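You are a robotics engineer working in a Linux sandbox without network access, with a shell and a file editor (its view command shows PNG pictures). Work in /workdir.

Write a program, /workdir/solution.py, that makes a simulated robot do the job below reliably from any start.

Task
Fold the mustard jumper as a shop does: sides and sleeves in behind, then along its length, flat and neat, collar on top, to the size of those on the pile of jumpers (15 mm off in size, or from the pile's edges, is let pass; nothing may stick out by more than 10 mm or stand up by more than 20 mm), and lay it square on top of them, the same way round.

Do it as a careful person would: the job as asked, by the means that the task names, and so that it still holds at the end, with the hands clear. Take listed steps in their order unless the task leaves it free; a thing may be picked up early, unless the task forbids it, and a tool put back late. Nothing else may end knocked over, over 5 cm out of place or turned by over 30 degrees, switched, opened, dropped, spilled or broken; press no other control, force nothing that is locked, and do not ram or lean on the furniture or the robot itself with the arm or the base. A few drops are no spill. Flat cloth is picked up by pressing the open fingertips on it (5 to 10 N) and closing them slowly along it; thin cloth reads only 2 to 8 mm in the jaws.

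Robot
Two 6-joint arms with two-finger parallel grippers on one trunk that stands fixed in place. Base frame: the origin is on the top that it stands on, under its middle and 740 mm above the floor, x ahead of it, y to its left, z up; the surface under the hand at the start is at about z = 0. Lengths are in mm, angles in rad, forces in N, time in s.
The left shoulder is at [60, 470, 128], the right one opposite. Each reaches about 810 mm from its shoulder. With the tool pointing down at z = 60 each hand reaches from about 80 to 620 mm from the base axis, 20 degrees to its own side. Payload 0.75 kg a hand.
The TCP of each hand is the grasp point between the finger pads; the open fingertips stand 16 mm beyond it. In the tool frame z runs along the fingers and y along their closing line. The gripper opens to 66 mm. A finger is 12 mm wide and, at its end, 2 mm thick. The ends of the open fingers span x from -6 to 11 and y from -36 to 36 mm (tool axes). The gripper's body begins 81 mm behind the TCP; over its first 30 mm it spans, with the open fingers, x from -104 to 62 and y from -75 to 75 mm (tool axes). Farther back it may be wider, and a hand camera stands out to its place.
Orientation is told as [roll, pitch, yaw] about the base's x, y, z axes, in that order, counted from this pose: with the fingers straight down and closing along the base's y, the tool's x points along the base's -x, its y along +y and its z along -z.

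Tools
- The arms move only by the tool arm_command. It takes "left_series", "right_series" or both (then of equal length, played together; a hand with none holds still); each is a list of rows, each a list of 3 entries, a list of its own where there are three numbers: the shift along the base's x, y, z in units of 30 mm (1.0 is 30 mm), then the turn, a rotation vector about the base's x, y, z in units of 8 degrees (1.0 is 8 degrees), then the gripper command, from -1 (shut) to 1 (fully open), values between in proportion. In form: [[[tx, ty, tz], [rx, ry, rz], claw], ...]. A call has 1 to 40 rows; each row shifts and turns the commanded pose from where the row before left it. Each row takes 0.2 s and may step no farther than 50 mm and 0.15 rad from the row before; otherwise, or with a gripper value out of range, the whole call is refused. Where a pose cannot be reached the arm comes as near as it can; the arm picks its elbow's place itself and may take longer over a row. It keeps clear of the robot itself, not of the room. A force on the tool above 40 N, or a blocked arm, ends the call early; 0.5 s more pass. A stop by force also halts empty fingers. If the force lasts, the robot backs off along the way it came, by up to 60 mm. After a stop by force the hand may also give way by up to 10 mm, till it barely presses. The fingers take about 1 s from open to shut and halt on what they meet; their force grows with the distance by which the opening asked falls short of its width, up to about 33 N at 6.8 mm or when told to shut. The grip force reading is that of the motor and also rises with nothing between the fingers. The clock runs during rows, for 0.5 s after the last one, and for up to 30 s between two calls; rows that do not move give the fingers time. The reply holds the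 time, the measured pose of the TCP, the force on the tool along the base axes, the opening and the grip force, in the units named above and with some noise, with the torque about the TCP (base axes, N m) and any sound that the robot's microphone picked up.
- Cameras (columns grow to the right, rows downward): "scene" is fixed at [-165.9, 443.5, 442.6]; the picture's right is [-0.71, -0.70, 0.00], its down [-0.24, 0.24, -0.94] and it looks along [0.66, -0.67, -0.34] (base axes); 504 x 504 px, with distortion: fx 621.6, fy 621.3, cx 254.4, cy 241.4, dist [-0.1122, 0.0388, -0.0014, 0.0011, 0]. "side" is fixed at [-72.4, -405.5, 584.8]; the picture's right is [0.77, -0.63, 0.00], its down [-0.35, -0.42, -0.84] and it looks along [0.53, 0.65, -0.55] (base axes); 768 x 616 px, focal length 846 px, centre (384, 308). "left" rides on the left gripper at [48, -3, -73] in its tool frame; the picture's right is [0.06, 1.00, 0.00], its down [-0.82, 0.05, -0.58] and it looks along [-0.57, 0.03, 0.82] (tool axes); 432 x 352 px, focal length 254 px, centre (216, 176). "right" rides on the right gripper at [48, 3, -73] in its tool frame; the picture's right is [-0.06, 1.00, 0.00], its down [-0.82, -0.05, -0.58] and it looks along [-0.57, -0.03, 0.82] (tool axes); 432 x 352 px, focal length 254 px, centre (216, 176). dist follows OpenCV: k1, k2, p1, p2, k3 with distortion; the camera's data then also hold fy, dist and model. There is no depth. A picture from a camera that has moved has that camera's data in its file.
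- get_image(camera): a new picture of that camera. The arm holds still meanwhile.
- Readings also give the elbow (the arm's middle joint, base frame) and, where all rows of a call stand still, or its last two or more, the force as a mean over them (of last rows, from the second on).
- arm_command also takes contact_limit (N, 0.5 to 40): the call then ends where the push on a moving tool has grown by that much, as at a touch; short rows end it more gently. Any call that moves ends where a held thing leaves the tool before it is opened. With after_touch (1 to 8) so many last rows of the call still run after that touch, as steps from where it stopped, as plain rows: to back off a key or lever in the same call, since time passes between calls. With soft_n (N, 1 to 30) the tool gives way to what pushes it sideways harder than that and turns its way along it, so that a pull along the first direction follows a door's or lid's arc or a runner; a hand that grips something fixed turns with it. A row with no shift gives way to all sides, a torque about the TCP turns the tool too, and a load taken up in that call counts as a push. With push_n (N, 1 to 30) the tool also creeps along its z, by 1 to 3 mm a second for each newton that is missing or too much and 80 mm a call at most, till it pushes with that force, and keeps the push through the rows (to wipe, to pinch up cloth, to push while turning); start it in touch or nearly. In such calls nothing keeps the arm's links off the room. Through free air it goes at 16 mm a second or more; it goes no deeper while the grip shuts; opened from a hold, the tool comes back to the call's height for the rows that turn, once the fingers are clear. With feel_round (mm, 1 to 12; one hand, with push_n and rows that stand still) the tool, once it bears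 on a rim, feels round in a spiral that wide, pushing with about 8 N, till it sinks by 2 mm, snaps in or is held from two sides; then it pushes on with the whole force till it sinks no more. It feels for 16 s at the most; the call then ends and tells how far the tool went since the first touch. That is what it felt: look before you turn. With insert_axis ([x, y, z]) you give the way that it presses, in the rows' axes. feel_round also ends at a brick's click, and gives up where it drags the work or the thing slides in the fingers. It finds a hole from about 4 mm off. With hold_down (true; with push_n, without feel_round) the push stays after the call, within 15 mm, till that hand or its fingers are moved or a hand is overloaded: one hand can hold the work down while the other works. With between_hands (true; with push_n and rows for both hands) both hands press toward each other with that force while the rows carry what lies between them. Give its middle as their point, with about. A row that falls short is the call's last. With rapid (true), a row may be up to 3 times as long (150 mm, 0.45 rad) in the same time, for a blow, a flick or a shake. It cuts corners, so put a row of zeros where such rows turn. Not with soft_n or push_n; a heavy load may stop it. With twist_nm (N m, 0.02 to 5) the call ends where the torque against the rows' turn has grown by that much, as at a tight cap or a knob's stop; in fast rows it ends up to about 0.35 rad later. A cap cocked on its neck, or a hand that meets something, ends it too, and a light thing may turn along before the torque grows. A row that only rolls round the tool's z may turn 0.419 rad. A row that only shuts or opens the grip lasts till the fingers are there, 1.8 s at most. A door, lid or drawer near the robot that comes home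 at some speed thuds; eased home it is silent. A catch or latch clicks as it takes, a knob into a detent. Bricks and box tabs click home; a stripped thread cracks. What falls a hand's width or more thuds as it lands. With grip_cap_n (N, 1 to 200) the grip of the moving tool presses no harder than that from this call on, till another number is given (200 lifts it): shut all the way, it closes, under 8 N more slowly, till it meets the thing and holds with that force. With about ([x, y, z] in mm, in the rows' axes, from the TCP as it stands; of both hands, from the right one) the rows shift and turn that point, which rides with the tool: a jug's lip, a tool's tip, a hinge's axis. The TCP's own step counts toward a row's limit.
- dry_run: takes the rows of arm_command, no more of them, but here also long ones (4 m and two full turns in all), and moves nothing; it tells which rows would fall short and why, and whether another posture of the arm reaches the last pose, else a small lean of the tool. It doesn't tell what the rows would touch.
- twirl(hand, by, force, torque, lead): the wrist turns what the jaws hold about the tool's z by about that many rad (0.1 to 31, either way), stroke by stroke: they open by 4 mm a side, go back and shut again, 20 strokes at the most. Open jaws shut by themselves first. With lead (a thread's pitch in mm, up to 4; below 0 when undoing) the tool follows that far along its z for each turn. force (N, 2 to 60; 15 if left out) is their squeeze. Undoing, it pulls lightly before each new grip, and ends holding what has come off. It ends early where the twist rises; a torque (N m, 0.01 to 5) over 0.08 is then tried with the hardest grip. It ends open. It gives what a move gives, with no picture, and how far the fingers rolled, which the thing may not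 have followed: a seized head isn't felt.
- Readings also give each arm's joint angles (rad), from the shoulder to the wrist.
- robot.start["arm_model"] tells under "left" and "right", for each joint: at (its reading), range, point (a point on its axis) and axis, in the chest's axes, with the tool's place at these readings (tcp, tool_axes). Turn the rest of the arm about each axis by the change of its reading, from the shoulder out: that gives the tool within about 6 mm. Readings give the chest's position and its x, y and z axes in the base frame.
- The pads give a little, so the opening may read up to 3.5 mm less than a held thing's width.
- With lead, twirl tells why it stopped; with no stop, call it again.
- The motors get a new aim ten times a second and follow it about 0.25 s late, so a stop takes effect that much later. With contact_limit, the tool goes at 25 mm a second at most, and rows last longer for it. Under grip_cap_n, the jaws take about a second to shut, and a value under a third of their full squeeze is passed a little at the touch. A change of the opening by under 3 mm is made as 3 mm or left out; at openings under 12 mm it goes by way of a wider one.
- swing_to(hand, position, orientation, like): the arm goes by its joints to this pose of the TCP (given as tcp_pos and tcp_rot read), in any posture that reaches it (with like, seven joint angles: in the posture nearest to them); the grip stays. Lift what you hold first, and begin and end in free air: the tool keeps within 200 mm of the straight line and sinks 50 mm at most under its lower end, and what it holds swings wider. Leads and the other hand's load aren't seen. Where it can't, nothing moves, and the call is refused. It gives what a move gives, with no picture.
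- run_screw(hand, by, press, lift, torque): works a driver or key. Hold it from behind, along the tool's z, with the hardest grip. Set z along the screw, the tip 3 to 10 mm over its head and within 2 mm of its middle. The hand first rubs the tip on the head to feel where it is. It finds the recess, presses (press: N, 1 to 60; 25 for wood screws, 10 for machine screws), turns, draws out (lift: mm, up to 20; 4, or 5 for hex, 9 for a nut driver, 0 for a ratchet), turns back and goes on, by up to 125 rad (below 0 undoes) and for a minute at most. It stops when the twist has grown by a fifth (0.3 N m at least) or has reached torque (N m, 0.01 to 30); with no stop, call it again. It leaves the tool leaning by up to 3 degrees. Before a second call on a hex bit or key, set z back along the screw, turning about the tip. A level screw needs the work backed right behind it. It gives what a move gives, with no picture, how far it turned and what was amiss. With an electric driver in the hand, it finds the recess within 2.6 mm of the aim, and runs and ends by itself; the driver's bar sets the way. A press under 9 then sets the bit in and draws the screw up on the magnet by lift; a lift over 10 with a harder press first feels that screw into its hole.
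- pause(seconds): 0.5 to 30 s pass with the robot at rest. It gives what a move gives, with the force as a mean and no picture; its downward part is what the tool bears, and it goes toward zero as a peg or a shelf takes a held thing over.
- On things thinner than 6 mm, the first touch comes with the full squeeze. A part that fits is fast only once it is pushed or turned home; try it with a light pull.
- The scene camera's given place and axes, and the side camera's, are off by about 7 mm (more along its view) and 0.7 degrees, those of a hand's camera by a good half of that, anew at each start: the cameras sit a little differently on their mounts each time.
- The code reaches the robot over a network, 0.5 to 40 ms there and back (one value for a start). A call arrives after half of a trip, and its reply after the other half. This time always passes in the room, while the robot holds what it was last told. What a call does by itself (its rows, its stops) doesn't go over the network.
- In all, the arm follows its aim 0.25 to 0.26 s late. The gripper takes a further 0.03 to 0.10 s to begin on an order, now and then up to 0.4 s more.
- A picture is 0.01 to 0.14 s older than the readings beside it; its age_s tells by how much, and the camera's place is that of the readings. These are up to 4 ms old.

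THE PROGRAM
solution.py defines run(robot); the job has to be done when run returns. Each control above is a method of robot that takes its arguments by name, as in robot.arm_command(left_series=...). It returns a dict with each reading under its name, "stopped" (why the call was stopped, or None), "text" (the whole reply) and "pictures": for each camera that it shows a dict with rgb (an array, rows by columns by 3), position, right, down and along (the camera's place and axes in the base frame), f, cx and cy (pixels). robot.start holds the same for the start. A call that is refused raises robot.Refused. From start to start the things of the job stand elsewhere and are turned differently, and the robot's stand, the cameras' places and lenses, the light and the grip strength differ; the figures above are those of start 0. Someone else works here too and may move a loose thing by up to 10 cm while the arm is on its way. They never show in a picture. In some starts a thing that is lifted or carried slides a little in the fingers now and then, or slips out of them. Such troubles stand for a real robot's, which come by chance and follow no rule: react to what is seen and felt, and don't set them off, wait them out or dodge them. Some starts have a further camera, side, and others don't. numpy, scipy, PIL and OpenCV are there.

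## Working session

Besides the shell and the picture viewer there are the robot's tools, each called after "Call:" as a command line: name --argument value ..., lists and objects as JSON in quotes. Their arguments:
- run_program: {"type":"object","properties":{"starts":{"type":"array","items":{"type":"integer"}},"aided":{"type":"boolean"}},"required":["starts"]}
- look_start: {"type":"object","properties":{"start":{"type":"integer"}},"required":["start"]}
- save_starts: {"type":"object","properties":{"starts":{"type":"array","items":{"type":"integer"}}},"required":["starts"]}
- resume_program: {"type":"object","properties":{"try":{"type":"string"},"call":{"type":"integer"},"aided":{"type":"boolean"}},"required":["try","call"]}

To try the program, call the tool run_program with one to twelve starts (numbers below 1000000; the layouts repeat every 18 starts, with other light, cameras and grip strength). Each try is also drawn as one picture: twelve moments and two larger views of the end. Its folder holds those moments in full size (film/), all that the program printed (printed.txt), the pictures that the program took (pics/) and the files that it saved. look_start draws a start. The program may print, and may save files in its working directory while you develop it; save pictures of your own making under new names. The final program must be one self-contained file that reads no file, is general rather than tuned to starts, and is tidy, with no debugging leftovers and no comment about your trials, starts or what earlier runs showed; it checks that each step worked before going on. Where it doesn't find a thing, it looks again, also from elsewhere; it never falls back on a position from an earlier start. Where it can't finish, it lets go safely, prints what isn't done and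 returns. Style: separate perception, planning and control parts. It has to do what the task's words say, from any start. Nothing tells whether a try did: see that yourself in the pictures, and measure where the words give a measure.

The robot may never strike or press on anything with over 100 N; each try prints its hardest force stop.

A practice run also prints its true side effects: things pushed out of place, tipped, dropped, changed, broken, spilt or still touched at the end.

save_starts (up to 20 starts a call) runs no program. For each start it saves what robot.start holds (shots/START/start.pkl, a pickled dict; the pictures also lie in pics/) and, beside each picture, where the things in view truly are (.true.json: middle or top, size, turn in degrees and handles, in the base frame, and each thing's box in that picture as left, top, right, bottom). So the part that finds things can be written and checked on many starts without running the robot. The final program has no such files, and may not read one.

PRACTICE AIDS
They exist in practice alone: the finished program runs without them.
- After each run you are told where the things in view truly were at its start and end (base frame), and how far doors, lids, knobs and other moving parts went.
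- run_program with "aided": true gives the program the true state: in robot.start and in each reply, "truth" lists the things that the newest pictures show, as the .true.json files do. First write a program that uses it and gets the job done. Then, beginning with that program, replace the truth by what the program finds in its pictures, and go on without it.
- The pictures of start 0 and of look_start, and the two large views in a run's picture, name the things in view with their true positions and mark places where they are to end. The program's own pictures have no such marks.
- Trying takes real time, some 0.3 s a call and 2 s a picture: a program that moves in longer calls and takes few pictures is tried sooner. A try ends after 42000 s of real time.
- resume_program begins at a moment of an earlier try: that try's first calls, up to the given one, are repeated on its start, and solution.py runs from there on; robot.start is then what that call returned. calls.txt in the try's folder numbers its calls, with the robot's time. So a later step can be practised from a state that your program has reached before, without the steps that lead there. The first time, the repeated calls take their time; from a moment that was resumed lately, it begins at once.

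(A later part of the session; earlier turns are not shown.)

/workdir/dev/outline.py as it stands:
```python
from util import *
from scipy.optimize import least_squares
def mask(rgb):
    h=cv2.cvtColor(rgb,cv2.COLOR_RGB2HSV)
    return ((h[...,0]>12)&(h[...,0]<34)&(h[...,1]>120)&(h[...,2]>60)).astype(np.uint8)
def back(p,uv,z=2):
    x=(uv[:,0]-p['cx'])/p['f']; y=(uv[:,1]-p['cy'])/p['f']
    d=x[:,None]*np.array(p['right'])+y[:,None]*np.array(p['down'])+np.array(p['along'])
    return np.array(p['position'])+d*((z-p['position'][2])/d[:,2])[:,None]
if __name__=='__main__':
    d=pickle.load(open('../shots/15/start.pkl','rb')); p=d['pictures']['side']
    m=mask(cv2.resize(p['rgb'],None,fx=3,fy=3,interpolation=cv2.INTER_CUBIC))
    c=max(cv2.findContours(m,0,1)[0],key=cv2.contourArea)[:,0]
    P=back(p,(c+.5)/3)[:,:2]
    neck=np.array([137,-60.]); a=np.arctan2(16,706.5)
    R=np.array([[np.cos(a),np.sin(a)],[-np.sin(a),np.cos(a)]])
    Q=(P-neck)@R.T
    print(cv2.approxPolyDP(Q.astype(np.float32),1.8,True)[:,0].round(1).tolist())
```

```bash
cd /workdir; cat dev/camerr.py dev/util.py dev/sheet.py dev/lib0.py; for r in 008_start9 010_start9 011_start9; do echo "#### $r"; cat runs/$r/solution.py; cat runs/$r/log.txt | cut -c1-260; done
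```

```text
from outline import *
from scipy.spatial.transform import Rotation as Rot
from scipy.spatial import cKDTree
import glob
H=np.array([(1,0),(-1,22),(-12,49),(2,64),(36,150),(50,177),(70,208),(85,231),(120,267),(155,302),(200,343),(247,384),(284,353),(266,319),(158,155),(168,153),(243,153),(330,136),(367,133),(367,0)],float)
O=np.vstack([H,(H*[1,-1])[::-1][1:]])
def dense(O,st=.5):
    return np.vstack([np.linspace(a,b,max(2,int(np.linalg.norm(b-a)/st)),endpoint=False) for a,b in zip(O[:-1],O[1:])])
def world(t):
    n=np.array(t['neck'][:2]); c=np.array(t['own_corners'])[:,:2]; v=c[0]-c[1]; v/=np.linalg.norm(v); u=np.array([v[1],-v[0]])
    D=dense(O); return n+D[:,:1]*u+D[:,1:]*v
def edge(p):
    big=cv2.resize(p['rgb'],None,fx=2,fy=2,interpolation=cv2.INTER_CUBIC)
    m=mask(big); dark=cv2.dilate((big.max(2)<75).astype(np.uint8),np.ones((13,13)))
    dark[:5]=dark[-5:]=1; dark[:,:5]=dark[:,-5:]=1
    c=np.vstack([c[:,0] for c in cv2.findContours(m,0,1)[0] if cv2.contourArea(c)>3000])
    c=c[dark[c[:,1],c[:,0]]==0]
    return (c[::3]+.5)/2
def adj(p,x):
    R=Rot.from_rotvec(x[3:]).as_matrix(); q=dict(p)
    q['position']=np.array(p['position'])+x[:3]
    for k in('right','down','along'): q[k]=R@np.array(p[k])
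    return q
def fit(p,W):
    T=cKDTree(W); uv=edge(p)
    x=np.zeros(6)
    for sc in (20,5,1):
        x=least_squares(lambda x:np.r_[T.query(back(adj(p,x),uv)[:,:2])[0]/2,x[:3]/15,x[3:]/.1],x,loss='soft_l1',f_scale=sc,x_scale=[1,1,1,.003,.003,.003],diff_step=None).x
    return x,np.median(T.query(back(adj(p,x),uv)[:,:2])[0])
if __name__=='__main__':
  for s in range(18):
    d=pickle.load(open(f'../shots/{s}/start.pkl','rb'))
    t=[t for f in glob.glob(f'../shots/{s}/pics/*.true.json') for t in json.load(open(f))['things'] if 'must' in t['name']][0]
    W=world(t)
    for h in('left','right'):
        p=d['pictures'][h]; x,e=fit(p,W)
        tip=np.array(d[h+'_tcp_pos'])-p['position']
        print(s,h,x[:3].round(1),np.degrees(x[3:]).round(1),round(e,2),'tcp err',(x[:3]+np.cross(x[3:],tip)).round(1))
import numpy as np, cv2, json, pickle
def project(p, P):
    P=np.asarray(P,float)
    d=P-np.asarray(p['position'])
    z=d@np.asarray(p['along']); 
    z=np.where(z>1,z,np.nan)
    x=(d@np.asarray(p['right']))/z; y=(d@np.asarray(p['down']))/z
    if p.get('dist') is not None:
        k1,k2,p1,p2,k3=p['dist']; r2=x*x+y*y
        g=1+k1*r2+k2*r2**2+k3*r2**3
        x,y=x*g+2*p1*x*y+p2*(r2+2*x*x), y*g+p1*(r2+2*y*y)+2*p2*x*y
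    return np.stack([p['cx']+p['f']*x, p['cy']+p.get('fy',p['f'])*y],-1)
def rect(p,z=2,x0=-50,x1=700,y0=-600,y1=750,s=1.0,grid=True):
    xs=np.arange(x1,x0,-1/s); ys=np.arange(y1,y0,-1/s)
    X,Y=np.meshgrid(xs,ys,indexing='ij')
    uv=np.nan_to_num(project(p,np.stack([X,Y,np.full_like(X,z)],-1)),nan=-10).astype(np.float32)
    im=cv2.remap(p['rgb'],uv[...,0]-.5,uv[...,1]-.5,cv2.INTER_LINEAR)
    if grid:
        for x in range(int(np.ceil(x0/50)*50),int(x1),50):
            r=min(int((x1-x)*s),im.shape[0]-1); im[r,::4]=(0,0,255); cv2.putText(im,str(x),(2,r-2),0,.4,(255,0,0),1)
        for y in range(int(np.ceil(y0/50)*50),int(y1),50):
            c=int((y1-y)*s)
            if c<im.shape[1]: im[::4,c]=(0,0,255); cv2.putText(im,str(y),(c+1,12),0,.4,(255,0,0),1)
    return im
def loadpic(path):
    p=json.load(open(path.replace('.png','.json'))); p['rgb']=cv2.imread(path)[:,:,::-1].copy(); return p
def save(n,im): cv2.imwrite(n,im[:,:,::-1])
import sys,glob,pickle,cv2,numpy as np,os
from util import rect
runs=sorted(sum([glob.glob(f'/workdir/runs/{r}*') for r in sys.argv[1].split(',')],[]))
pat=sys.argv[2] if len(sys.argv)>2 else '*'
cols=int(sys.argv[3]) if len(sys.argv)>3 else 3
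TW=int(sys.argv[4]) if len(sys.argv)>4 else 1600
W=TW//cols; H=int(W*.8); ims=[]
for run in runs:
  for f in sorted(sum([glob.glob(f'{run}/{p}.pkl') for p in pat.split(',')],[])):
    d=pickle.load(open(f,'rb'))
    if 'pics' in d:
        os.chdir('/tmp'); import look
        C,seen,im=look.hull(d['pics'],float(os.environ.get('Z',4))); Cs=C-[look.X0,look.Y0]
        im[Cs[::4,0],Cs[::4,1]]=np.where(seen[::4,None],[0,0,255],[255,0,0]); im[::50,::5]=0; im[::5,10::50]=0
        lo=np.maximum(Cs.min(0)-25,0); hi=Cs.max(0)+25; im=im[lo[0]:hi[0],lo[1]:hi[1]][::-1,::-1].copy()
    else: p=d['pic']; im=p['rgb']
    if ('side' in f or 'scene' in f) and not os.environ.get('FULL'):
        h=cv2.cvtColor(im,cv2.COLOR_RGB2HSV); m=((h[...,0]>14)&(h[...,0]<32)&(h[...,1]>140)&(h[...,2]>70)).astype(np.uint8)
        n,l,st,_=cv2.connectedComponentsWithStats(m); k=[i for i in range(1,n) if st[i,4]>.1*st[1:,4].max()]
        if k:
            x,y,w,hh=cv2.boundingRect(np.isin(l,k).astype(np.uint8)); im=im[max(0,y-40):y+hh+20,max(0,x-30):x+w+30]
    if '_top' in f and os.environ.get('RECT'):
        x0,x1,y0,y1=map(float,os.environ['RECT'].split(',')); im=rect(p,z=float(os.environ.get('Z',5)),x0=x0,x1=x1,y0=y0,y1=y1,s=min(W/(y1-y0),H/(x1-x0)))
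    k=min(W/im.shape[1],H/im.shape[0]); im=cv2.resize(im,None,fx=k,fy=k,interpolation=cv2.INTER_AREA if k<1 else cv2.INTER_CUBIC)
    c=np.zeros((H,W,3),np.uint8); c[:im.shape[0],:im.shape[1]]=im[:H,:W]
    cv2.putText(c,run.split('start')[-1]+' '+os.path.basename(f)[:-4],(4,H-6),0,.5,(255,0,255),1); ims.append(c)
while len(ims)%cols: ims.append(np.zeros((H,W,3),np.uint8))
cv2.imwrite('/tmp/s.png',np.vstack([np.hstack(ims[i:i+cols]) for i in range(0,len(ims),cols)])[:,:,::-1])
import numpy as np, time, pickle, cv2
from scipy.spatial.transform import Rotation as Rot
R0=np.diag([-1.,1,-1])
def rpy2R(r): return Rot.from_euler('xyz',r).as_matrix()@R0
def rv(v): return Rot.from_rotvec(v).as_matrix()
def logR(R): return Rot.from_matrix(R).as_rotvec()
def down(yaw=0,lean=(0,0)):
    """yaw deg; lean: deg by which the fingers point toward +x,+y"""
    l=np.radians(lean)
    return rv([l[1],-l[0],0])@rv([0,0,np.radians(yaw)])@R0
class Bot:
    def __init__(s,robot):
        s.robot=robot; s.r=robot.start
        s.cmd={h:s.pose(h) for h in ('left','right')}
        s.g={h:(1. if s.r[h+'_finger_gap']>60 else -1.) for h in ('left','right')}
        s.n=0
    def pose(s,h): return np.array(s.r[h+'_tcp_pos']),rpy2R(s.r[h+'_tcp_rot'])
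    def log(s,tag='',hs=('left','right')):
        r=s.r
        print(tag,'t',r['t'],'stop',r['stopped'],*[f"| {h[0]} {r[h+'_tcp_pos']} cmd {np.round(s.cmd[h][0])} rot {r[h+'_tcp_rot']} F {r[h+'_force']} gap {r[h+'_finger_gap']} gf {r[h+'_gripper_force']}" for h in hs],flush=True)
    def rows(s,paths,grips=None,**kw):
        n=len(next(iter(paths.values())))
        for a in range(0,n,40):
            args={}
            for h,P in paths.items():
                p,R=s.cmd[h]; rows=[]
                for i,(q,Q) in list(enumerate(P))[a:a+40]:
                    if grips and h in grips: s.g[h]=float(grips[h][i] if np.ndim(grips[h]) else grips[h])
                    rows.append([((q-p)/30).tolist(),(logR(Q@R.T)/np.radians(8)).tolist(),s.g[h]]); p,R=np.array(q,float),Q
                args[h+'_series']=rows; s.cmd[h]=(p,R)
            s.r=s.robot.arm_command(**args,**kw)
            if s.r['stopped']: print('STOP',s.r['stopped']); break
        return s.r
    def move(s,step=30,rstep=.12,grips=None,hold=0,**tg):
        kw={k:tg.pop(k) for k in list(tg) if k not in('left','right')}
        ways={}
        for h,W in tg.items():
            if isinstance(W,tuple): W=[W]
            L=[s.cmd[h]]
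            for p,R in W: L.append((np.array(p,float) if p is not None else L[-1][0],R if R is not None else L[-1][1]))
            ways[h]=L
        m=len(next(iter(ways.values())))
        paths={h:[] for h in ways}
        for k in range(1,m):
            n=1
            for h,L in ways.items():
                n=max(n,int(np.ceil(max(np.linalg.norm(L[k][0]-L[k-1][0])/step,np.linalg.norm(logR(L[k][1]@L[k-1][1].T))/rstep))))
            for h,L in ways.items():
                w=logR(L[k][1]@L[k-1][1].T)
                for i in range(1,n+1): paths[h].append((L[k-1][0]+(L[k][0]-L[k-1][0])*i/n,rv(w*i/n)@L[k-1][1]))
        for h in paths: paths[h]+=[paths[h][-1]]*hold
        return s.rows(paths,grips,**kw)
    def grip(s,hs,g,n=5,**kw):
        return s.rows({h:[s.cmd[h]]*n for h in hs},{h:np.linspace(s.g[h],g,n+1)[1:] for h in hs},**kw)
    def snap(s,tag,cams=('side',)):
        out={}
        for c in cams:
            r=s.robot.get_image(camera=c); p=r['pictures'][c]; out[c]=p
            pickle.dump(dict(pic=p,r={k:v for k,v in s.r.items() if k!='pictures'},truth=r.get('truth')),open(f'{s.n:02d}_{tag}_{c}.pkl','wb'))
        if r.get('truth'): print(tag,[t for t in r['truth'] if 'mustard' in t['name']])
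        s.n+=1
        return out
#### 008_start9
import sys; sys.path.insert(0,'/workdir/dev')
from core import *
def run(robot):
    b=Bot(robot); T=time.time(); k=variant(robot)//18
    b.calibrate(); b.park(); H=b.heading()
    def sleeve(h,ang,power,loss=14,hk=1.0):
        sg=1 if h=='left' else -1
        pick=np.array([262,364.]); place=mirror(pick,np.array([158,157.]),ang); place+=unit(pick-place)*loss
        A=b.W(pick[0],sg*pick[1]); B=b.W(place[0],sg*place[1]); y0=-40; y1=2*ang+40
        b.pinch({h:(A,b.lean(h,A,H+sg*y0))},30)
        n=14; P=tri(A,B,np.linalg.norm(A-B)/2*hk-8,n,power=power,z1=10)
        way=[(p,b.lean(h,p,H+sg*(y0+(y1-y0)*(i+1)/n),wr=30)) for i,p in enumerate(P)]
        b.move({h:way[:n//2]},step=25); b.snap('mid'); b.move({h:way[n//2:]},step=25); b.log('laid',[h]); b.snap('laid')
        b.letgo([h]); b.top('top',h,stereo=True); b.snap('end'); b.park([h])
    if k==0: sleeve('left',-19,1.0); sleeve('right',-19,1.5)
    if k==1: sleeve('left',-19,1.25,5); sleeve('right',-19,1.25,25,.9)
    if k==2: sleeve('left',0,1.0); sleeve('right',0,1.5)
    if k==3: sleeve('left',-10,1.25,5); sleeve('right',-10,1.25,25,.9)
    b.save('sleeves')
    log('real',time.time()-T)
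left [-1.6  0.1 -0.6  3.3  0.6 -0.9] [-0.3 -1.9 -1.6] [ 0.   0.   0.1  0.  -0.5  0. ] [0.7 1.  1.2 0.9 0.9 0.9]
right [-0.1 -0.4 -0.5  1.  -1.   1.4] [-3.2 -2.9  3.3] [0.  0.  0.2 0.  0.  0. ] [0.9 1.  3.1 1.4 1.4 1.1]
over t 21.8 | l [395.7 363.7  23.5] aim [396. 364.  18.] rerr [ 0.  -1.  -0.2] F [ 0.8 -1.3  1.3] gap 29.9
pressed t 27.2 | l [397.5 363.5   1.2] aim [396. 364. -10.] rerr [ 0.3 -0.1  0.2] F [-1.6  1.   9.6] gap 30.2
shut t 29.1 | l [398.1 361.2   1.3] aim [396. 364. -10.] rerr [0.6 0.3 0.2] F [ 0.2 -1.3 16.5] gap 2.3
  truth mid {'centre': [315.0, -17.0, 25.0], 'corners': [[209.0, 195.0, 18.0], [172.0, -146.0, 1.0], [377.0, -382.0, 4.0], [501.0, 133.0, 2.0]], 'top_z': 235.0, 'own_corners': [[333.0, 163.0, 230.0], [413.0, -352.0, 6.0], [176.0, -156.0, 1.0], [190.0, 172.0, 4
laid t 36.7 | l [251.9 -52.6  11.1] aim [251.1 -56.9  10. ] rerr [-0.3 -0.3  0.3] F [-1.9  7.3  0. ] gap 2.3
  truth laid {'centre': [308.0, -39.0, 4.0], 'corners': [[202.0, 187.0, 9.0], [216.0, -223.0, 1.0], [377.0, -382.0, 4.0], [501.0, 133.0, 2.0]], 'top_z': 30.0, 'own_corners': [[257.0, -41.0, 19.0], [413.0, -352.0, 6.0], [176.0, -157.0, 1.0], [191.0, 171.0, 2.0]
  truth top {'centre': [308.0, -39.0, 4.0], 'corners': [[202.0, 187.0, 9.0], [216.0, -223.0, 1.0], [377.0, -382.0, 4.0], [501.0, 133.0, 2.0]], 'top_z': 30.0, 'own_corners': [[259.0, -55.0, 22.0], [413.0, -352.0, 6.0], [176.0, -157.0, 1.0], [190.0, 171.0, 1.0]]
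  truth top {'centre': [308.0, -39.0, 4.0], 'corners': [[202.0, 187.0, 9.0], [216.0, -223.0, 1.0], [377.0, -382.0, 4.0], [501.0, 133.0, 2.0]], 'top_z': 30.0, 'own_corners': [[259.0, -55.0, 22.0], [413.0, -352.0, 6.0], [176.0, -157.0, 1.0], [190.0, 171.0, 1.0]]
  truth end {'centre': [308.0, -39.0, 4.0], 'corners': [[202.0, 187.0, 9.0], [216.0, -223.0, 1.0], [377.0, -382.0, 4.0], [501.0, 133.0, 2.0]], 'top_z': 30.0, 'own_corners': [[259.0, -55.0, 22.0], [413.0, -352.0, 6.0], [176.0, -157.0, 1.0], [190.0, 171.0, 1.0]]
over t 50.6 | r [ 395.6 -364.9   21.9] aim [ 396. -364.   18.] rerr [ 0.  -0.8  0. ] F [2.3 0.2 1.2] gap 29.9
pressed t 54.6 | r [ 396.4 -364.7    4.2] aim [ 396. -364.   -5.] rerr [-0.2 -0.2 -0.1] F [-0.4 -1.6  7.9] gap 30.2
shut t 56.4 | r [ 396.7 -362.1    4. ] aim [ 396. -364.   -5.] rerr [-0.4 -0.  -0.1] F [-0.1  0.4 12. ] gap 1.8
  truth mid {'centre': [306.0, -25.0, 24.0], 'corners': [[501.0, 133.0, 2.0], [193.0, 176.0, 9.0], [208.0, -197.0, 6.0], [500.0, -133.0, 4.0]], 'top_z': 230.0, 'own_corners': [[269.0, -64.0, 22.0], [340.0, -172.0, 224.0], [190.0, -169.0, 1.0], [183.0, 159.0, 2
laid t 63.1 | r [250.2  49.7   9.5] aim [251.1  56.9  10. ] rerr [ 0.5 -0.2  0. ] F [-2.6 -5.9  1. ] gap 1.8
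  truth laid {'centre': [298.0, -3.0, 6.0], 'corners': [[501.0, 133.0, 2.0], [193.0, 176.0, 9.0], [202.0, -187.0, 4.0], [500.0, -133.0, 4.0]], 'top_z': 29.0, 'own_corners': [[264.0, -60.0, 15.0], [257.0, 38.0, 24.0], [191.0, -169.0, 1.0], [183.0, 159.0, 2.0]],
  truth top {'centre': [298.0, -3.0, 6.0], 'corners': [[501.0, 133.0, 2.0], [193.0, 176.0, 9.0], [202.0, -187.0, 4.0], [500.0, -133.0, 4.0]], 'top_z': 34.0, 'own_corners': [[264.0, -60.0, 14.0], [247.0, 50.0, 31.0], [191.0, -169.0, 1.0], [183.0, 159.0, 2.0]], 
  truth top {'centre': [298.0, -3.0, 6.0], 'corners': [[501.0, 133.0, 2.0], [193.0, 176.0, 9.0], [202.0, -187.0, 4.0], [500.0, -133.0, 4.0]], 'top_z': 34.0, 'own_corners': [[264.0, -60.0, 14.0], [247.0, 50.0, 31.0], [191.0, -169.0, 1.0], [183.0, 159.0, 2.0]], 
  truth end {'centre': [298.0, -3.0, 6.0], 'corners': [[501.0, 133.0, 2.0], [193.0, 176.0, 9.0], [202.0, -187.0, 4.0], [500.0, -133.0, 4.0]], 'top_z': 34.0, 'own_corners': [[264.0, -60.0, 14.0], [247.0, 50.0, 31.0], [191.0, -169.0, 1.0], [183.0, 159.0, 2.0]], 
CHECKPOINT sleeves 65
real 425.15391540527344
#### 010_start9
import sys; sys.path.insert(0,'/workdir/dev')
from look import *
def side(b,sg,crease=90,loss=8,hk=.75):
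    same,other=('left','right') if sg>0 else ('right','left')
    C,seen=survey(b,'before'); refit(b,C[seen],lambda u,v:(((u<30)&(abs(v)<135))|((u>250)&(abs(v)<150)))&((v<75)|(sg>0))); L=local(b,C)*[1,sg]; H=b.heading()
    log('edges',edges(L,range(30,370,30)))
    corner=L[np.argmax(L@unit([-1,1]))]; A=corner-unit([-1,1])*11
    B=np.array([325,edges(L,[325])[0,0]-9]); log('grips',A,B)
    pts={other:A,same:B}; yaw={other:H+sg*45,same:H}
    W=lambda p:b.W(p[0],sg*p[1])
    b.move({h:[(p3(W(p),150),b.lean(h,p3(W(p),150),yaw[h]))] for h,p in pts.items()},step=48)
    b.pinch({h:(W(p),b.lean(h,W(p),yaw[h])) for h,p in pts.items()},30,snap=('side',))
    n=10; ways={}
    for h,p in pts.items():
        q=np.array([p[0],2*crease-p[1]+loss]); P=tri(W(p),W(q),(p[1]-crease)*hk,n,power=1.6,z1=14)
        ways[h]=[(x,b.lean(h,x,yaw[h])) for x in P]
    b.move({h:w[:n//2] for h,w in ways.items()},step=20); b.snap('mid'); b.move({h:w[n//2:] for h,w in ways.items()},step=20); b.log('laid'); b.snap('laid')
    b.letgo(list(pts)); b.snap('end'); b.park()
def length(b,hk=.85):
    C,seen=survey(b,'strip',half=110); L=local(b,C); H=b.heading()
    E=edges(L,range(30,370,30)); log('edges',E); log('ends',ends(L,range(-75,76,25)))
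    ways={}; tg={}; pts={}
    for h,sg in zip(HANDS,(1,-1)):
        v=E[0 if sg>0 else 1,0]-sg*18; e=ends(L,[v])[:,0]; pts[h]=(np.array([e[0]+10,v]),e[1])
        p=b.W(*pts[h][0]); tg[h]=(p,b.lean(h,p,H-sg*90,28,wp=5))
    b.pinch(tg,34,snap=('side',)); n=16
    for h,sg in zip(HANDS,(1,-1)):
        (u,v),hem=pts[h]; P=tri(b.W(u,v),b.W(hem-32,v),(hem-u)/2*hk-10,n,power=1.5,z1=22)
        ways[h]=[(x,b.lean(h,x,H-sg*90,28,wp=10)) for x in P]
    b.move({h:w[:n//2] for h,w in ways.items()},step=25); b.snap('mid'); b.move({h:w[n//2:] for h,w in ways.items()},step=25); b.log('laid'); b.snap('laid')
    b.letgo(HANDS); b.snap('end'); C,seen=survey(b,'packet',u=270,half=110,zh=10); L=local(b,C)
    log('edges',edges(L,range(180,380,20))); log('ends',ends(L,range(-75,76,25)))
def run(robot):
    log(os.getcwd()); st=variant(robot); T=time.time()
    b=Bot(robot,f'/workdir/runs/008_start{st}/ck_sleeves.pk')
    side(b,1); side(b,-1); b.save('sides'); length(b); b.save('packet')
    log('real',time.time()-T)
/workdir/runs/010_start9
  truth before {'centre': [298.0, -3.0, 6.0], 'corners': [[501.0, 133.0, 2.0], [193.0, 176.0, 9.0], [202.0, -187.0, 4.0], [500.0, -133.0, 4.0]], 'top_z': 34.0, 'own_corners': [[264.0, -60.0, 14.0], [247.0, 50.0, 31.0], [191.0, -169.0, 1.0], [183.0, 159.0, 2.0]
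refit [ 2.5 -1.1] 0.4 4.1
edges [[ 121.9  182.7  179.5  172.3  153.2  151.   150.8  149.6  144.4  138.2  132.1  129.9]
 [-121.1 -181.3 -189.5 -182.7 -170.9 -152.  -151.2 -150.4 -144.6 -137.8 -132.  -130.2]]
grips [ 66.4 173.9] [325.  123.1]
over t 84.7 | r [202.9 173.2  14. ] aim [201.8 173.3  18. ] rerr [ 0.2 -0.1  0.2] F [-1.4 -6.2  0.7] gap 29.9 | l [460.1 124.1  23.2] aim [460.7 124.   18. ] rerr [ 0.4  0.  -0. ] F [ 0.8 -0.3  2.1] gap 29.9
pressed t 88.0 | r [204.8 180.2   6.4] aim [201.8 173.3  -7. ] rerr [-1.5  0.7 -0.1] F [ 0.1  1.8 12.2] gap 30.2 | l [460.6 123.3   0.4] aim [460.7 124.  -10.2] rerr [0.7 0.2 0.1] F [ 0.3  0.3 10.2] gap 29.6
  truth pressed {'centre': [297.0, -1.0, 6.0], 'corners': [[501.0, 133.0, 2.0], [196.0, 181.0, 5.0], [199.0, -184.0, 4.0], [500.0, -133.0, 4.0]], 'top_z': 34.0, 'own_corners': [[262.0, -58.0, 14.0], [246.0, 52.0, 32.0], [187.0, -165.0, 1.0], [185.0, 164.0, 3.0
shut t 90.5 | r [207.5 179.3   6.1] aim [201.8 173.3  -7. ] rerr [-1.6  0.7  0.4] F [ 0.6 -1.6  7.3] gap 2.6 | l [460.6 120.2   0.5] aim [460.7 124.  -10.2] rerr [1.4 0.5 0.1] F [ 2.5 -6.4 14.6] gap 3.4
  truth shut {'centre': [294.0, 6.0, 6.0], 'corners': [[493.0, 130.0, 18.0], [187.0, 169.0, 4.0], [193.0, -176.0, 4.0], [504.0, -125.0, 4.0]], 'top_z': 34.0, 'own_corners': [[258.0, -51.0, 14.0], [242.0, 60.0, 32.0], [182.0, -157.0, 1.0], [187.0, 169.0, 4.0]],
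  truth mid {'centre': [295.0, -1.0, 10.0], 'corners': [[496.0, 101.0, 15.0], [152.0, 100.0, 5.0], [195.0, -176.0, 4.0], [506.0, -120.0, 4.0]], 'top_z': 53.0, 'own_corners': [[258.0, -51.0, 14.0], [243.0, 58.0, 29.0], [183.0, -158.0, 1.0], [189.0, 76.0, 47.0]]
laid t 95.2 | l [456.8  69.6  14.2] aim [461.1  65.9  14. ] rerr [-0.2 -1.3  0.1] F [-5.   5.2  0.3] gap 3.4 | r [204.5  19.2   9.6] aim [202.8  13.4  14. ] rerr [-0.1 -0.   0.6] F [1.6 7.1 7.5] gap 2.6
  truth laid {'centre': [294.0, -12.0, 8.0], 'corners': [[498.0, 90.0, 3.0], [144.0, 77.0, 3.0], [195.0, -176.0, 4.0], [506.0, -120.0, 4.0]], 'top_z': 36.0, 'own_corners': [[259.0, -52.0, 14.0], [233.0, 40.0, 10.0], [183.0, -158.0, 1.0], [188.0, 8.0, 9.0]], 'l
  truth end {'centre': [294.0, -14.0, 8.0], 'corners': [[498.0, 88.0, 7.0], [144.0, 76.0, 2.0], [195.0, -176.0, 4.0], [506.0, -120.0, 4.0]], 'top_z': 35.0, 'own_corners': [[259.0, -53.0, 14.0], [232.0, 40.0, 13.0], [183.0, -158.0, 1.0], [185.0, 7.0, 7.0]], 'li
  truth before {'centre': [294.0, -14.0, 8.0], 'corners': [[498.0, 88.0, 7.0], [144.0, 76.0, 2.0], [195.0, -176.0, 4.0], [506.0, -120.0, 4.0]], 'top_z': 35.0, 'own_corners': [[259.0, -53.0, 14.0], [232.0, 40.0, 13.0], [183.0, -158.0, 1.0], [185.0, 7.0, 7.0]], 
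refit [-0.4  6.1] 1.5 1.9
edges [[137.2 190.  185.2 178.  167.9 154.  154.  153.8 148.7 142.8 135.8 133.6]
 [-69.9 -69.2 -69.2 -69.  -70.2 -72.3 -72.3 -73.2 -72.4 -71.5 -72.5 -71.5]]
grips [ 65.6 182.3] [325.  128.6]
over t 112.2 | l [ 208.9 -175.5   16.5] aim [ 207.5 -175.    18. ] rerr [-0.   0.  -0.1] F [ 0.7  0.1 -0.1] gap 29.6 | r [ 463.7 -112.9   13.3] aim [ 465.1 -113.    18. ] rerr [-0.2 -0.4  0.1] F [2.6 1.  1.3] gap 29.9
pressed t 114.7 | l [ 209.2 -179.2    9.7] aim [ 207.5 -175.    -1. ] rerr [1.3 0.6 0.1] F [-0.2 -1.3  6. ] gap 29.6 | r [ 465.7 -111.5    3.3] aim [ 465.1 -113.    -5.5] rerr [-1.   0.5 -0.1] F [ 0.1  0.8 14.1] gap 29.6
  truth pressed {'centre': [294.0, -14.0, 8.0], 'corners': [[497.0, 88.0, 7.0], [144.0, 76.0, 2.0], [196.0, -178.0, 2.0], [506.0, -119.0, 5.0]], 'top_z': 35.0, 'own_corners': [[259.0, -54.0, 13.0], [232.0, 40.0, 13.0], [184.0, -159.0, 1.0], [184.0, 8.0, 7.0]],
shut t 117.2 | l [ 210.  -178.7    8.9] aim [ 207.5 -175.    -1. ] rerr [1.2 0.8 0. ] F [0.1 1.2 6.2] gap 1.8 | r [ 464.8 -108.5    3.5] aim [ 465.1 -113.    -5.5] rerr [-1.5  0.5 -0.2] F [-1.   2.6 14.5] gap 3.6
  truth shut {'centre': [293.0, -19.0, 8.0], 'corners': [[500.0, 78.0, 7.0], [143.0, 76.0, 3.0], [198.0, -183.0, 6.0], [498.0, -127.0, 4.0]], 'top_z': 34.0, 'own_corners': [[255.0, -61.0, 13.0], [232.0, 38.0, 13.0], [183.0, -166.0, 6.0], [183.0, 7.0, 7.0]], 'l
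  truth mid {'centre': [293.0, -12.0, 12.0], 'corners': [[501.0, 78.0, 8.0], [143.0, 76.0, 3.0], [162.0, -116.0, 7.0], [492.0, -106.0, 34.0]], 'top_z': 56.0, 'own_corners': [[256.0, -59.0, 13.0], [232.0, 38.0, 13.0], [183.0, -111.0, 39.0], [183.0, 7.0, 7.0]], 
laid t 122.5 | l [199.6  -2.2  11.1] aim [201.9   1.4  14. ] rerr [-0.1  0.  -0.4] F [ 1.5 -7.7  5.8] gap 1.8 | r [460.7 -47.3  12.5] aim [462.8 -43.9  14. ] rerr [ 0.  -0.7  0. ] F [-2.9 -3.1  0.3] gap 3.4
  truth laid {'centre': [292.0, 1.0, 10.0], 'corners': [[501.0, 78.0, 8.0], [144.0, 79.0, 2.0], [149.0, -81.0, 11.0], [503.0, -75.0, 10.0]], 'top_z': 33.0, 'own_corners': [[251.0, -46.0, 12.0], [233.0, 41.0, 13.0], [178.0, -25.0, 7.0], [185.0, 13.0, 7.0]], 'li
  truth end {'centre': [294.0, 5.0, 10.0], 'corners': [[154.0, 92.0, 2.0], [147.0, -70.0, 3.0], [499.0, -81.0, 10.0], [501.0, 76.0, 8.0]], 'top_z': 35.0, 'own_corners': [[251.0, -41.0, 12.0], [240.0, 49.0, 13.0], [183.0, -17.0, 9.0], [193.0, 25.0, 6.0]], 'lies
CHECKPOINT sides 113
  truth strip {'centre': [294.0, 5.0, 10.0], 'corners': [[154.0, 92.0, 2.0], [147.0, -70.0, 3.0], [499.0, -81.0, 10.0], [501.0, 76.0, 8.0]], 'top_z': 35.0, 'own_corners': [[251.0, -41.0, 12.0], [240.0, 49.0, 13.0], [183.0, -17.0, 9.0], [193.0, 25.0, 6.0]], 'li
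edges [[ 93.1  93.1  90.2  77.2  74.3  73.3  70.3  67.4  65.4  63.5  61.5  59.5]
 [-87.2 -88.1 -88.  -90.1 -92.9 -95.  -96.  -96.9 -96.9 -98.9 -98.8 -97.8]]
ends [[ 10.6   2.4  -0.    8.8  10.8   3.6  15.2]
 [363.6 360.6 362.4 363.2 364.  365.8 196.3]]
over t 140.9 | l [158.4  81.6  23.7] aim [158.9  81.   18. ] rerr [-0.2 -0.1  0.3] F [ 0.7 -1.9  0.1] gap 34.1 | r [156.6 -63.6  22.9] aim [157.1 -63.4  18. ] rerr [ 0.2 -0.1 -0.5] F [-0.2 -0.5  1.5] gap 34.1
pressed t 144.4 | l [159.9  79.7   8.3] aim [158.9  81.   -4.3] rerr [ 0.5  0.3 -0.1] F [-0.4  1.3  8.6] gap 33.8 | r [158.2 -60.5   8.3] aim [157.1 -63.4  -1.8] rerr [-0.4  0.3 -0.3] F [ 0.2 -0.7  6.8] gap 33.8
  truth pressed {'centre': [294.0, 5.0, 10.0], 'corners': [[162.0, 95.0, 8.0], [150.0, -68.0, 3.0], [499.0, -80.0, 10.0], [501.0, 76.0, 8.0]], 'top_z': 36.0, 'own_corners': [[251.0, -41.0, 12.0], [240.0, 49.0, 13.0], [183.0, -14.0, 9.0], [193.0, 24.0, 6.0]], '
shut t 146.4 | l [160.9  78.9   8.8] aim [158.9  81.   -4.3] rerr [ 0.8  0.4 -0. ] F [1.5 0.2 7.7] gap 2.6 | r [158.1 -60.6   7.9] aim [157.1 -63.4  -1.8] rerr [-0.4  0.2 -0.3] F [-0.4  0.4  6.2] gap 3.6
  truth shut {'centre': [283.0, 5.0, 10.0], 'corners': [[134.0, 72.0, 1.0], [155.0, -69.0, 10.0], [488.0, -83.0, 11.0], [497.0, 70.0, 8.0]], 'top_z': 35.0, 'own_corners': [[240.0, -41.0, 12.0], [227.0, 50.0, 13.0], [172.0, -14.0, 9.0], [180.0, 24.0, 6.0]], 'li
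  truth mid {'centre': [320.0, 6.0, 34.0], 'corners': [[225.0, 99.0, 66.0], [297.0, -79.0, 21.0], [488.0, -84.0, 10.0], [497.0, 70.0, 8.0]], 'top_z': 151.0, 'own_corners': [[301.0, -39.0, 47.0], [263.0, 49.0, 45.0], [300.0, -12.0, 121.0], [263.0, 41.0, 93.0]],
laid t 153.8 | l [300.7  87.   31.1] aim [297.9  85.4  22. ] rerr [ 0.2  0.1 -0.5] F [ 4.5 -3.3  1.5] gap 2.6 | r [445.  -39.7  22.4] aim [466.9 -53.5  22. ] rerr [ 0.4 -1.8 -1.8] F [-10.8   2.4   1.2] gap 3.1
  truth laid {'centre': [362.0, 11.0, 14.0], 'corners': [[298.0, 99.0, 34.0], [328.0, -83.0, 23.0], [488.0, -84.0, 10.0], [497.0, 71.0, 8.0]], 'top_z': 46.0, 'own_corners': [[363.0, -29.0, 23.0], [328.0, 55.0, 16.0], [432.0, 7.0, 17.0], [354.0, 56.0, 41.0]], '
  truth end {'centre': [362.0, 11.0, 17.0], 'corners': [[497.0, 72.0, 8.0], [289.0, 80.0, 18.0], [326.0, -84.0, 20.0], [490.0, -79.0, 10.0]], 'top_z': 58.0, 'own_corners': [[360.0, -29.0, 25.0], [331.0, 52.0, 28.0], [435.0, 14.0, 8.0], [371.0, 62.0, 48.0]], 'l
  truth packet {'centre': [362.0, 11.0, 17.0], 'corners': [[497.0, 72.0, 8.0], [289.0, 80.0, 18.0], [326.0, -84.0, 20.0], [490.0, -79.0, 10.0]], 'top_z': 58.0, 'own_corners': [[360.0, -29.0, 25.0], [331.0, 52.0, 28.0], [435.0, 14.0, 8.0], [371.0, 62.0, 48.0]],
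edges [[  -2.8   -2.4   -1.     0.1    0.7    1.9    2.4    3.7    4.9    5.5]
 [ -80.  -103.5  -92.3  -93.8  -92.3  -92.2  -93.8  -93.5  -93.1  -27.5]]
ends [[181.6 175.5 170.3 166.9   nan   nan   nan]
 [352.8 354.6 356.4 358.2   nan   nan   nan]]
CHECKPOINT packet 138
real 693.4252355098724
#### 011_start9
import sys; sys.path.insert(0,'/workdir/dev')
from look import *
def length(b,hk=.85):
    C,seen=survey(b,'strip',half=130); L=stripfit(b,C,seen); H=b.heading()
    E=edges(L,range(30,370,40)); log('edges',E); log('ends',ends(L,range(-60,61,20)))
    ways={}; tg={}; pts={}; top=L[:,0].min()
    for h,sg in zip(HANDS,(1,-1)):
        v=E[0 if sg>0 else 1,-1]-sg*16; e=ends(L,[v])[:,0]; pts[h]=np.array([e[1]-9,v])
        p=b.W(*pts[h]); tg[h]=(p,b.lean(h,p,H-sg*90,28,wp=5))
    b.pinch(tg,32); n=16
    for h,sg in zip(HANDS,(1,-1)):
        u,v=pts[h]; P=tri(b.W(u,v),b.W(top+32,v),(u-top)/2*hk-10,n,power=1.5,z1=28)
        ways[h]=[(x,b.lean(h,x,H-sg*90,28,wp=10)) for x in P]
    b.move({h:w[:n//2] for h,w in ways.items()},step=25); b.snap('mid'); b.move({h:w[n//2:] for h,w in ways.items()},step=25); b.log('laid'); b.snap('laid')
    b.letgo(HANDS); C,seen=survey(b,'packet',u=90,half=130,zh=10); L=stripfit(b,C,seen,40,150); b.snap('end')
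    log('edges',edges(L,range(20,200,20))); log('ends',ends(L,range(-60,61,20))); b.mem['L']=L
def carry(b):
    h='left'; L=b.mem['L']; H=b.heading(); b.park(['right'])
    p=b.W(ends(L,[0])[1,0]-14,0); b.pinch({h:(p,b.lean(h,p,H-90))},46,z0=4,snap=('side',))
    c=np.array([299,556.]); a=7; d=np.array([np.cos(np.radians(a)),np.sin(np.radians(a))])
    way=[(x,b.lean(h,x,H-90)) for x in tri(p,p-2*(b.W(150,0)-b.W(0,0)),230,12)[:6]]
    b.move({h:way[:3]},step=25); b.snap('lift'); b.move({h:way[3:]},step=25); b.snap('hang',('side','scene')); b.log('hang',[h])
    s=p3(c-d*130,290); q=way[-1][0]+UP*50
    b.move({h:[(x,b.lean(h,x,H-90+(180+a-H)*t)) for t in np.linspace(0,1,9) for x in [q+(s-q)*t+np.array([90,0,0])*np.sin(np.pi*t)]]},step=25); b.snap('over',('side',))
    way=[(x,b.lean(h,x,90+a)) for x in [p3(c+d*u,z) for u,z in((-100,255),(-60,215),(-20,175),(20,135),(50,108),(78,96))]]
    b.move({h:way[:3]},step=20); b.snap('down'); b.move({h:way[3:]},step=20); b.snap('laid'); b.log('laid',[h])
    b.letgo([h],40); b.mem['frame']=(c-d*90,d,np.array([-d[1],d[0]])); survey(b,'final',90,-130,0,380,[h],90); b.snap('end')
def run(robot):
    st=variant(robot); T=time.time()
    b=Bot(robot,f'/workdir/runs/010_start{st}/ck_sides.pk')
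    length(b); b.save('packet'); carry(b)
    log('real',time.time()-T)
  truth strip [294, 5, 10] [[154, 92, 2], [147, -70, 3], [499, -81, 10], [501, 76, 8]] 35 [144, 17, 2]
edges [[ 83.4  82.   79.6  79.1  79.8  79.3  79.2  79.8  79.4]
 [-81.  -79.4 -79.7 -80.9 -81.5 -79.9 -79.2 -78.4 -76. ]]
ends [[  8.4  -2.3   6.   10.1   9.2   3.3   1.8]
 [368.  365.2 364.4 364.5 363.7 362.9 362.1]]
shut t 145.6 | l [492.9  56.5   4.5] e [ 1.7 -3.6 17.5] Fz 10.5 gap 4.7 | r [493.3 -60.7   8.3] e [1.2 2.9 9.3] Fz 7.9 gap 3.1
laid t 153.2 | l [171.4  74.1  36.7] e [3.2 0.8 8.7] Fz 1.0 gap 4.7 | r [166.6 -49.6  34.3] e [3.4 0.5 6.3] Fz 1.8 gap 2.9
  truth packet [240, 9, 15] [[311, 90, 23], [138, 89, 14], [160, -87, 9], [307, -75, 9]] 41 [143, 6, 2]
edges [[ 89.1  90.3  88.6  86.8  86.2  84.4  83.6  83.9  82.1]
 [-86.2 -89.8 -88.6 -87.3 -86.1 -84.8 -83.6 -82.5 -44. ]]
ends [[  3.4   0.9   5.7  11.6  11.3   6.2   7.7]
 [175.5 176.3 177.1 177.8 178.6 180.3 181.2]]
CHECKPOINT packet 135
shut t 173.7 | l [297.2   1.2   7.5] e [-2.  -6.2 15.4] Fz 17.9 gap 7.8
hang t 177.6 | l [154.3  -2.3 216.1] e [  5.   -4.  -19.9] Fz -3.1 gap 4.7
laid t 189.5 | l [373.5 563.8 100.8] e [-2.9 -1.7  4.8] Fz 1.1 gap 4.2
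UNREACHABLE left [345.6 496.2 268. ] 13.7 [-0.12, -0.23, 1.64, 0.02, 1.74, 3.07]
  truth final [334, 558, 98] [[376, 638, 116], [238, 616, 93], [255, 486, 92], [410, 487, 106]] 143 [281, 551, 79]
real 605.9220240116119
```

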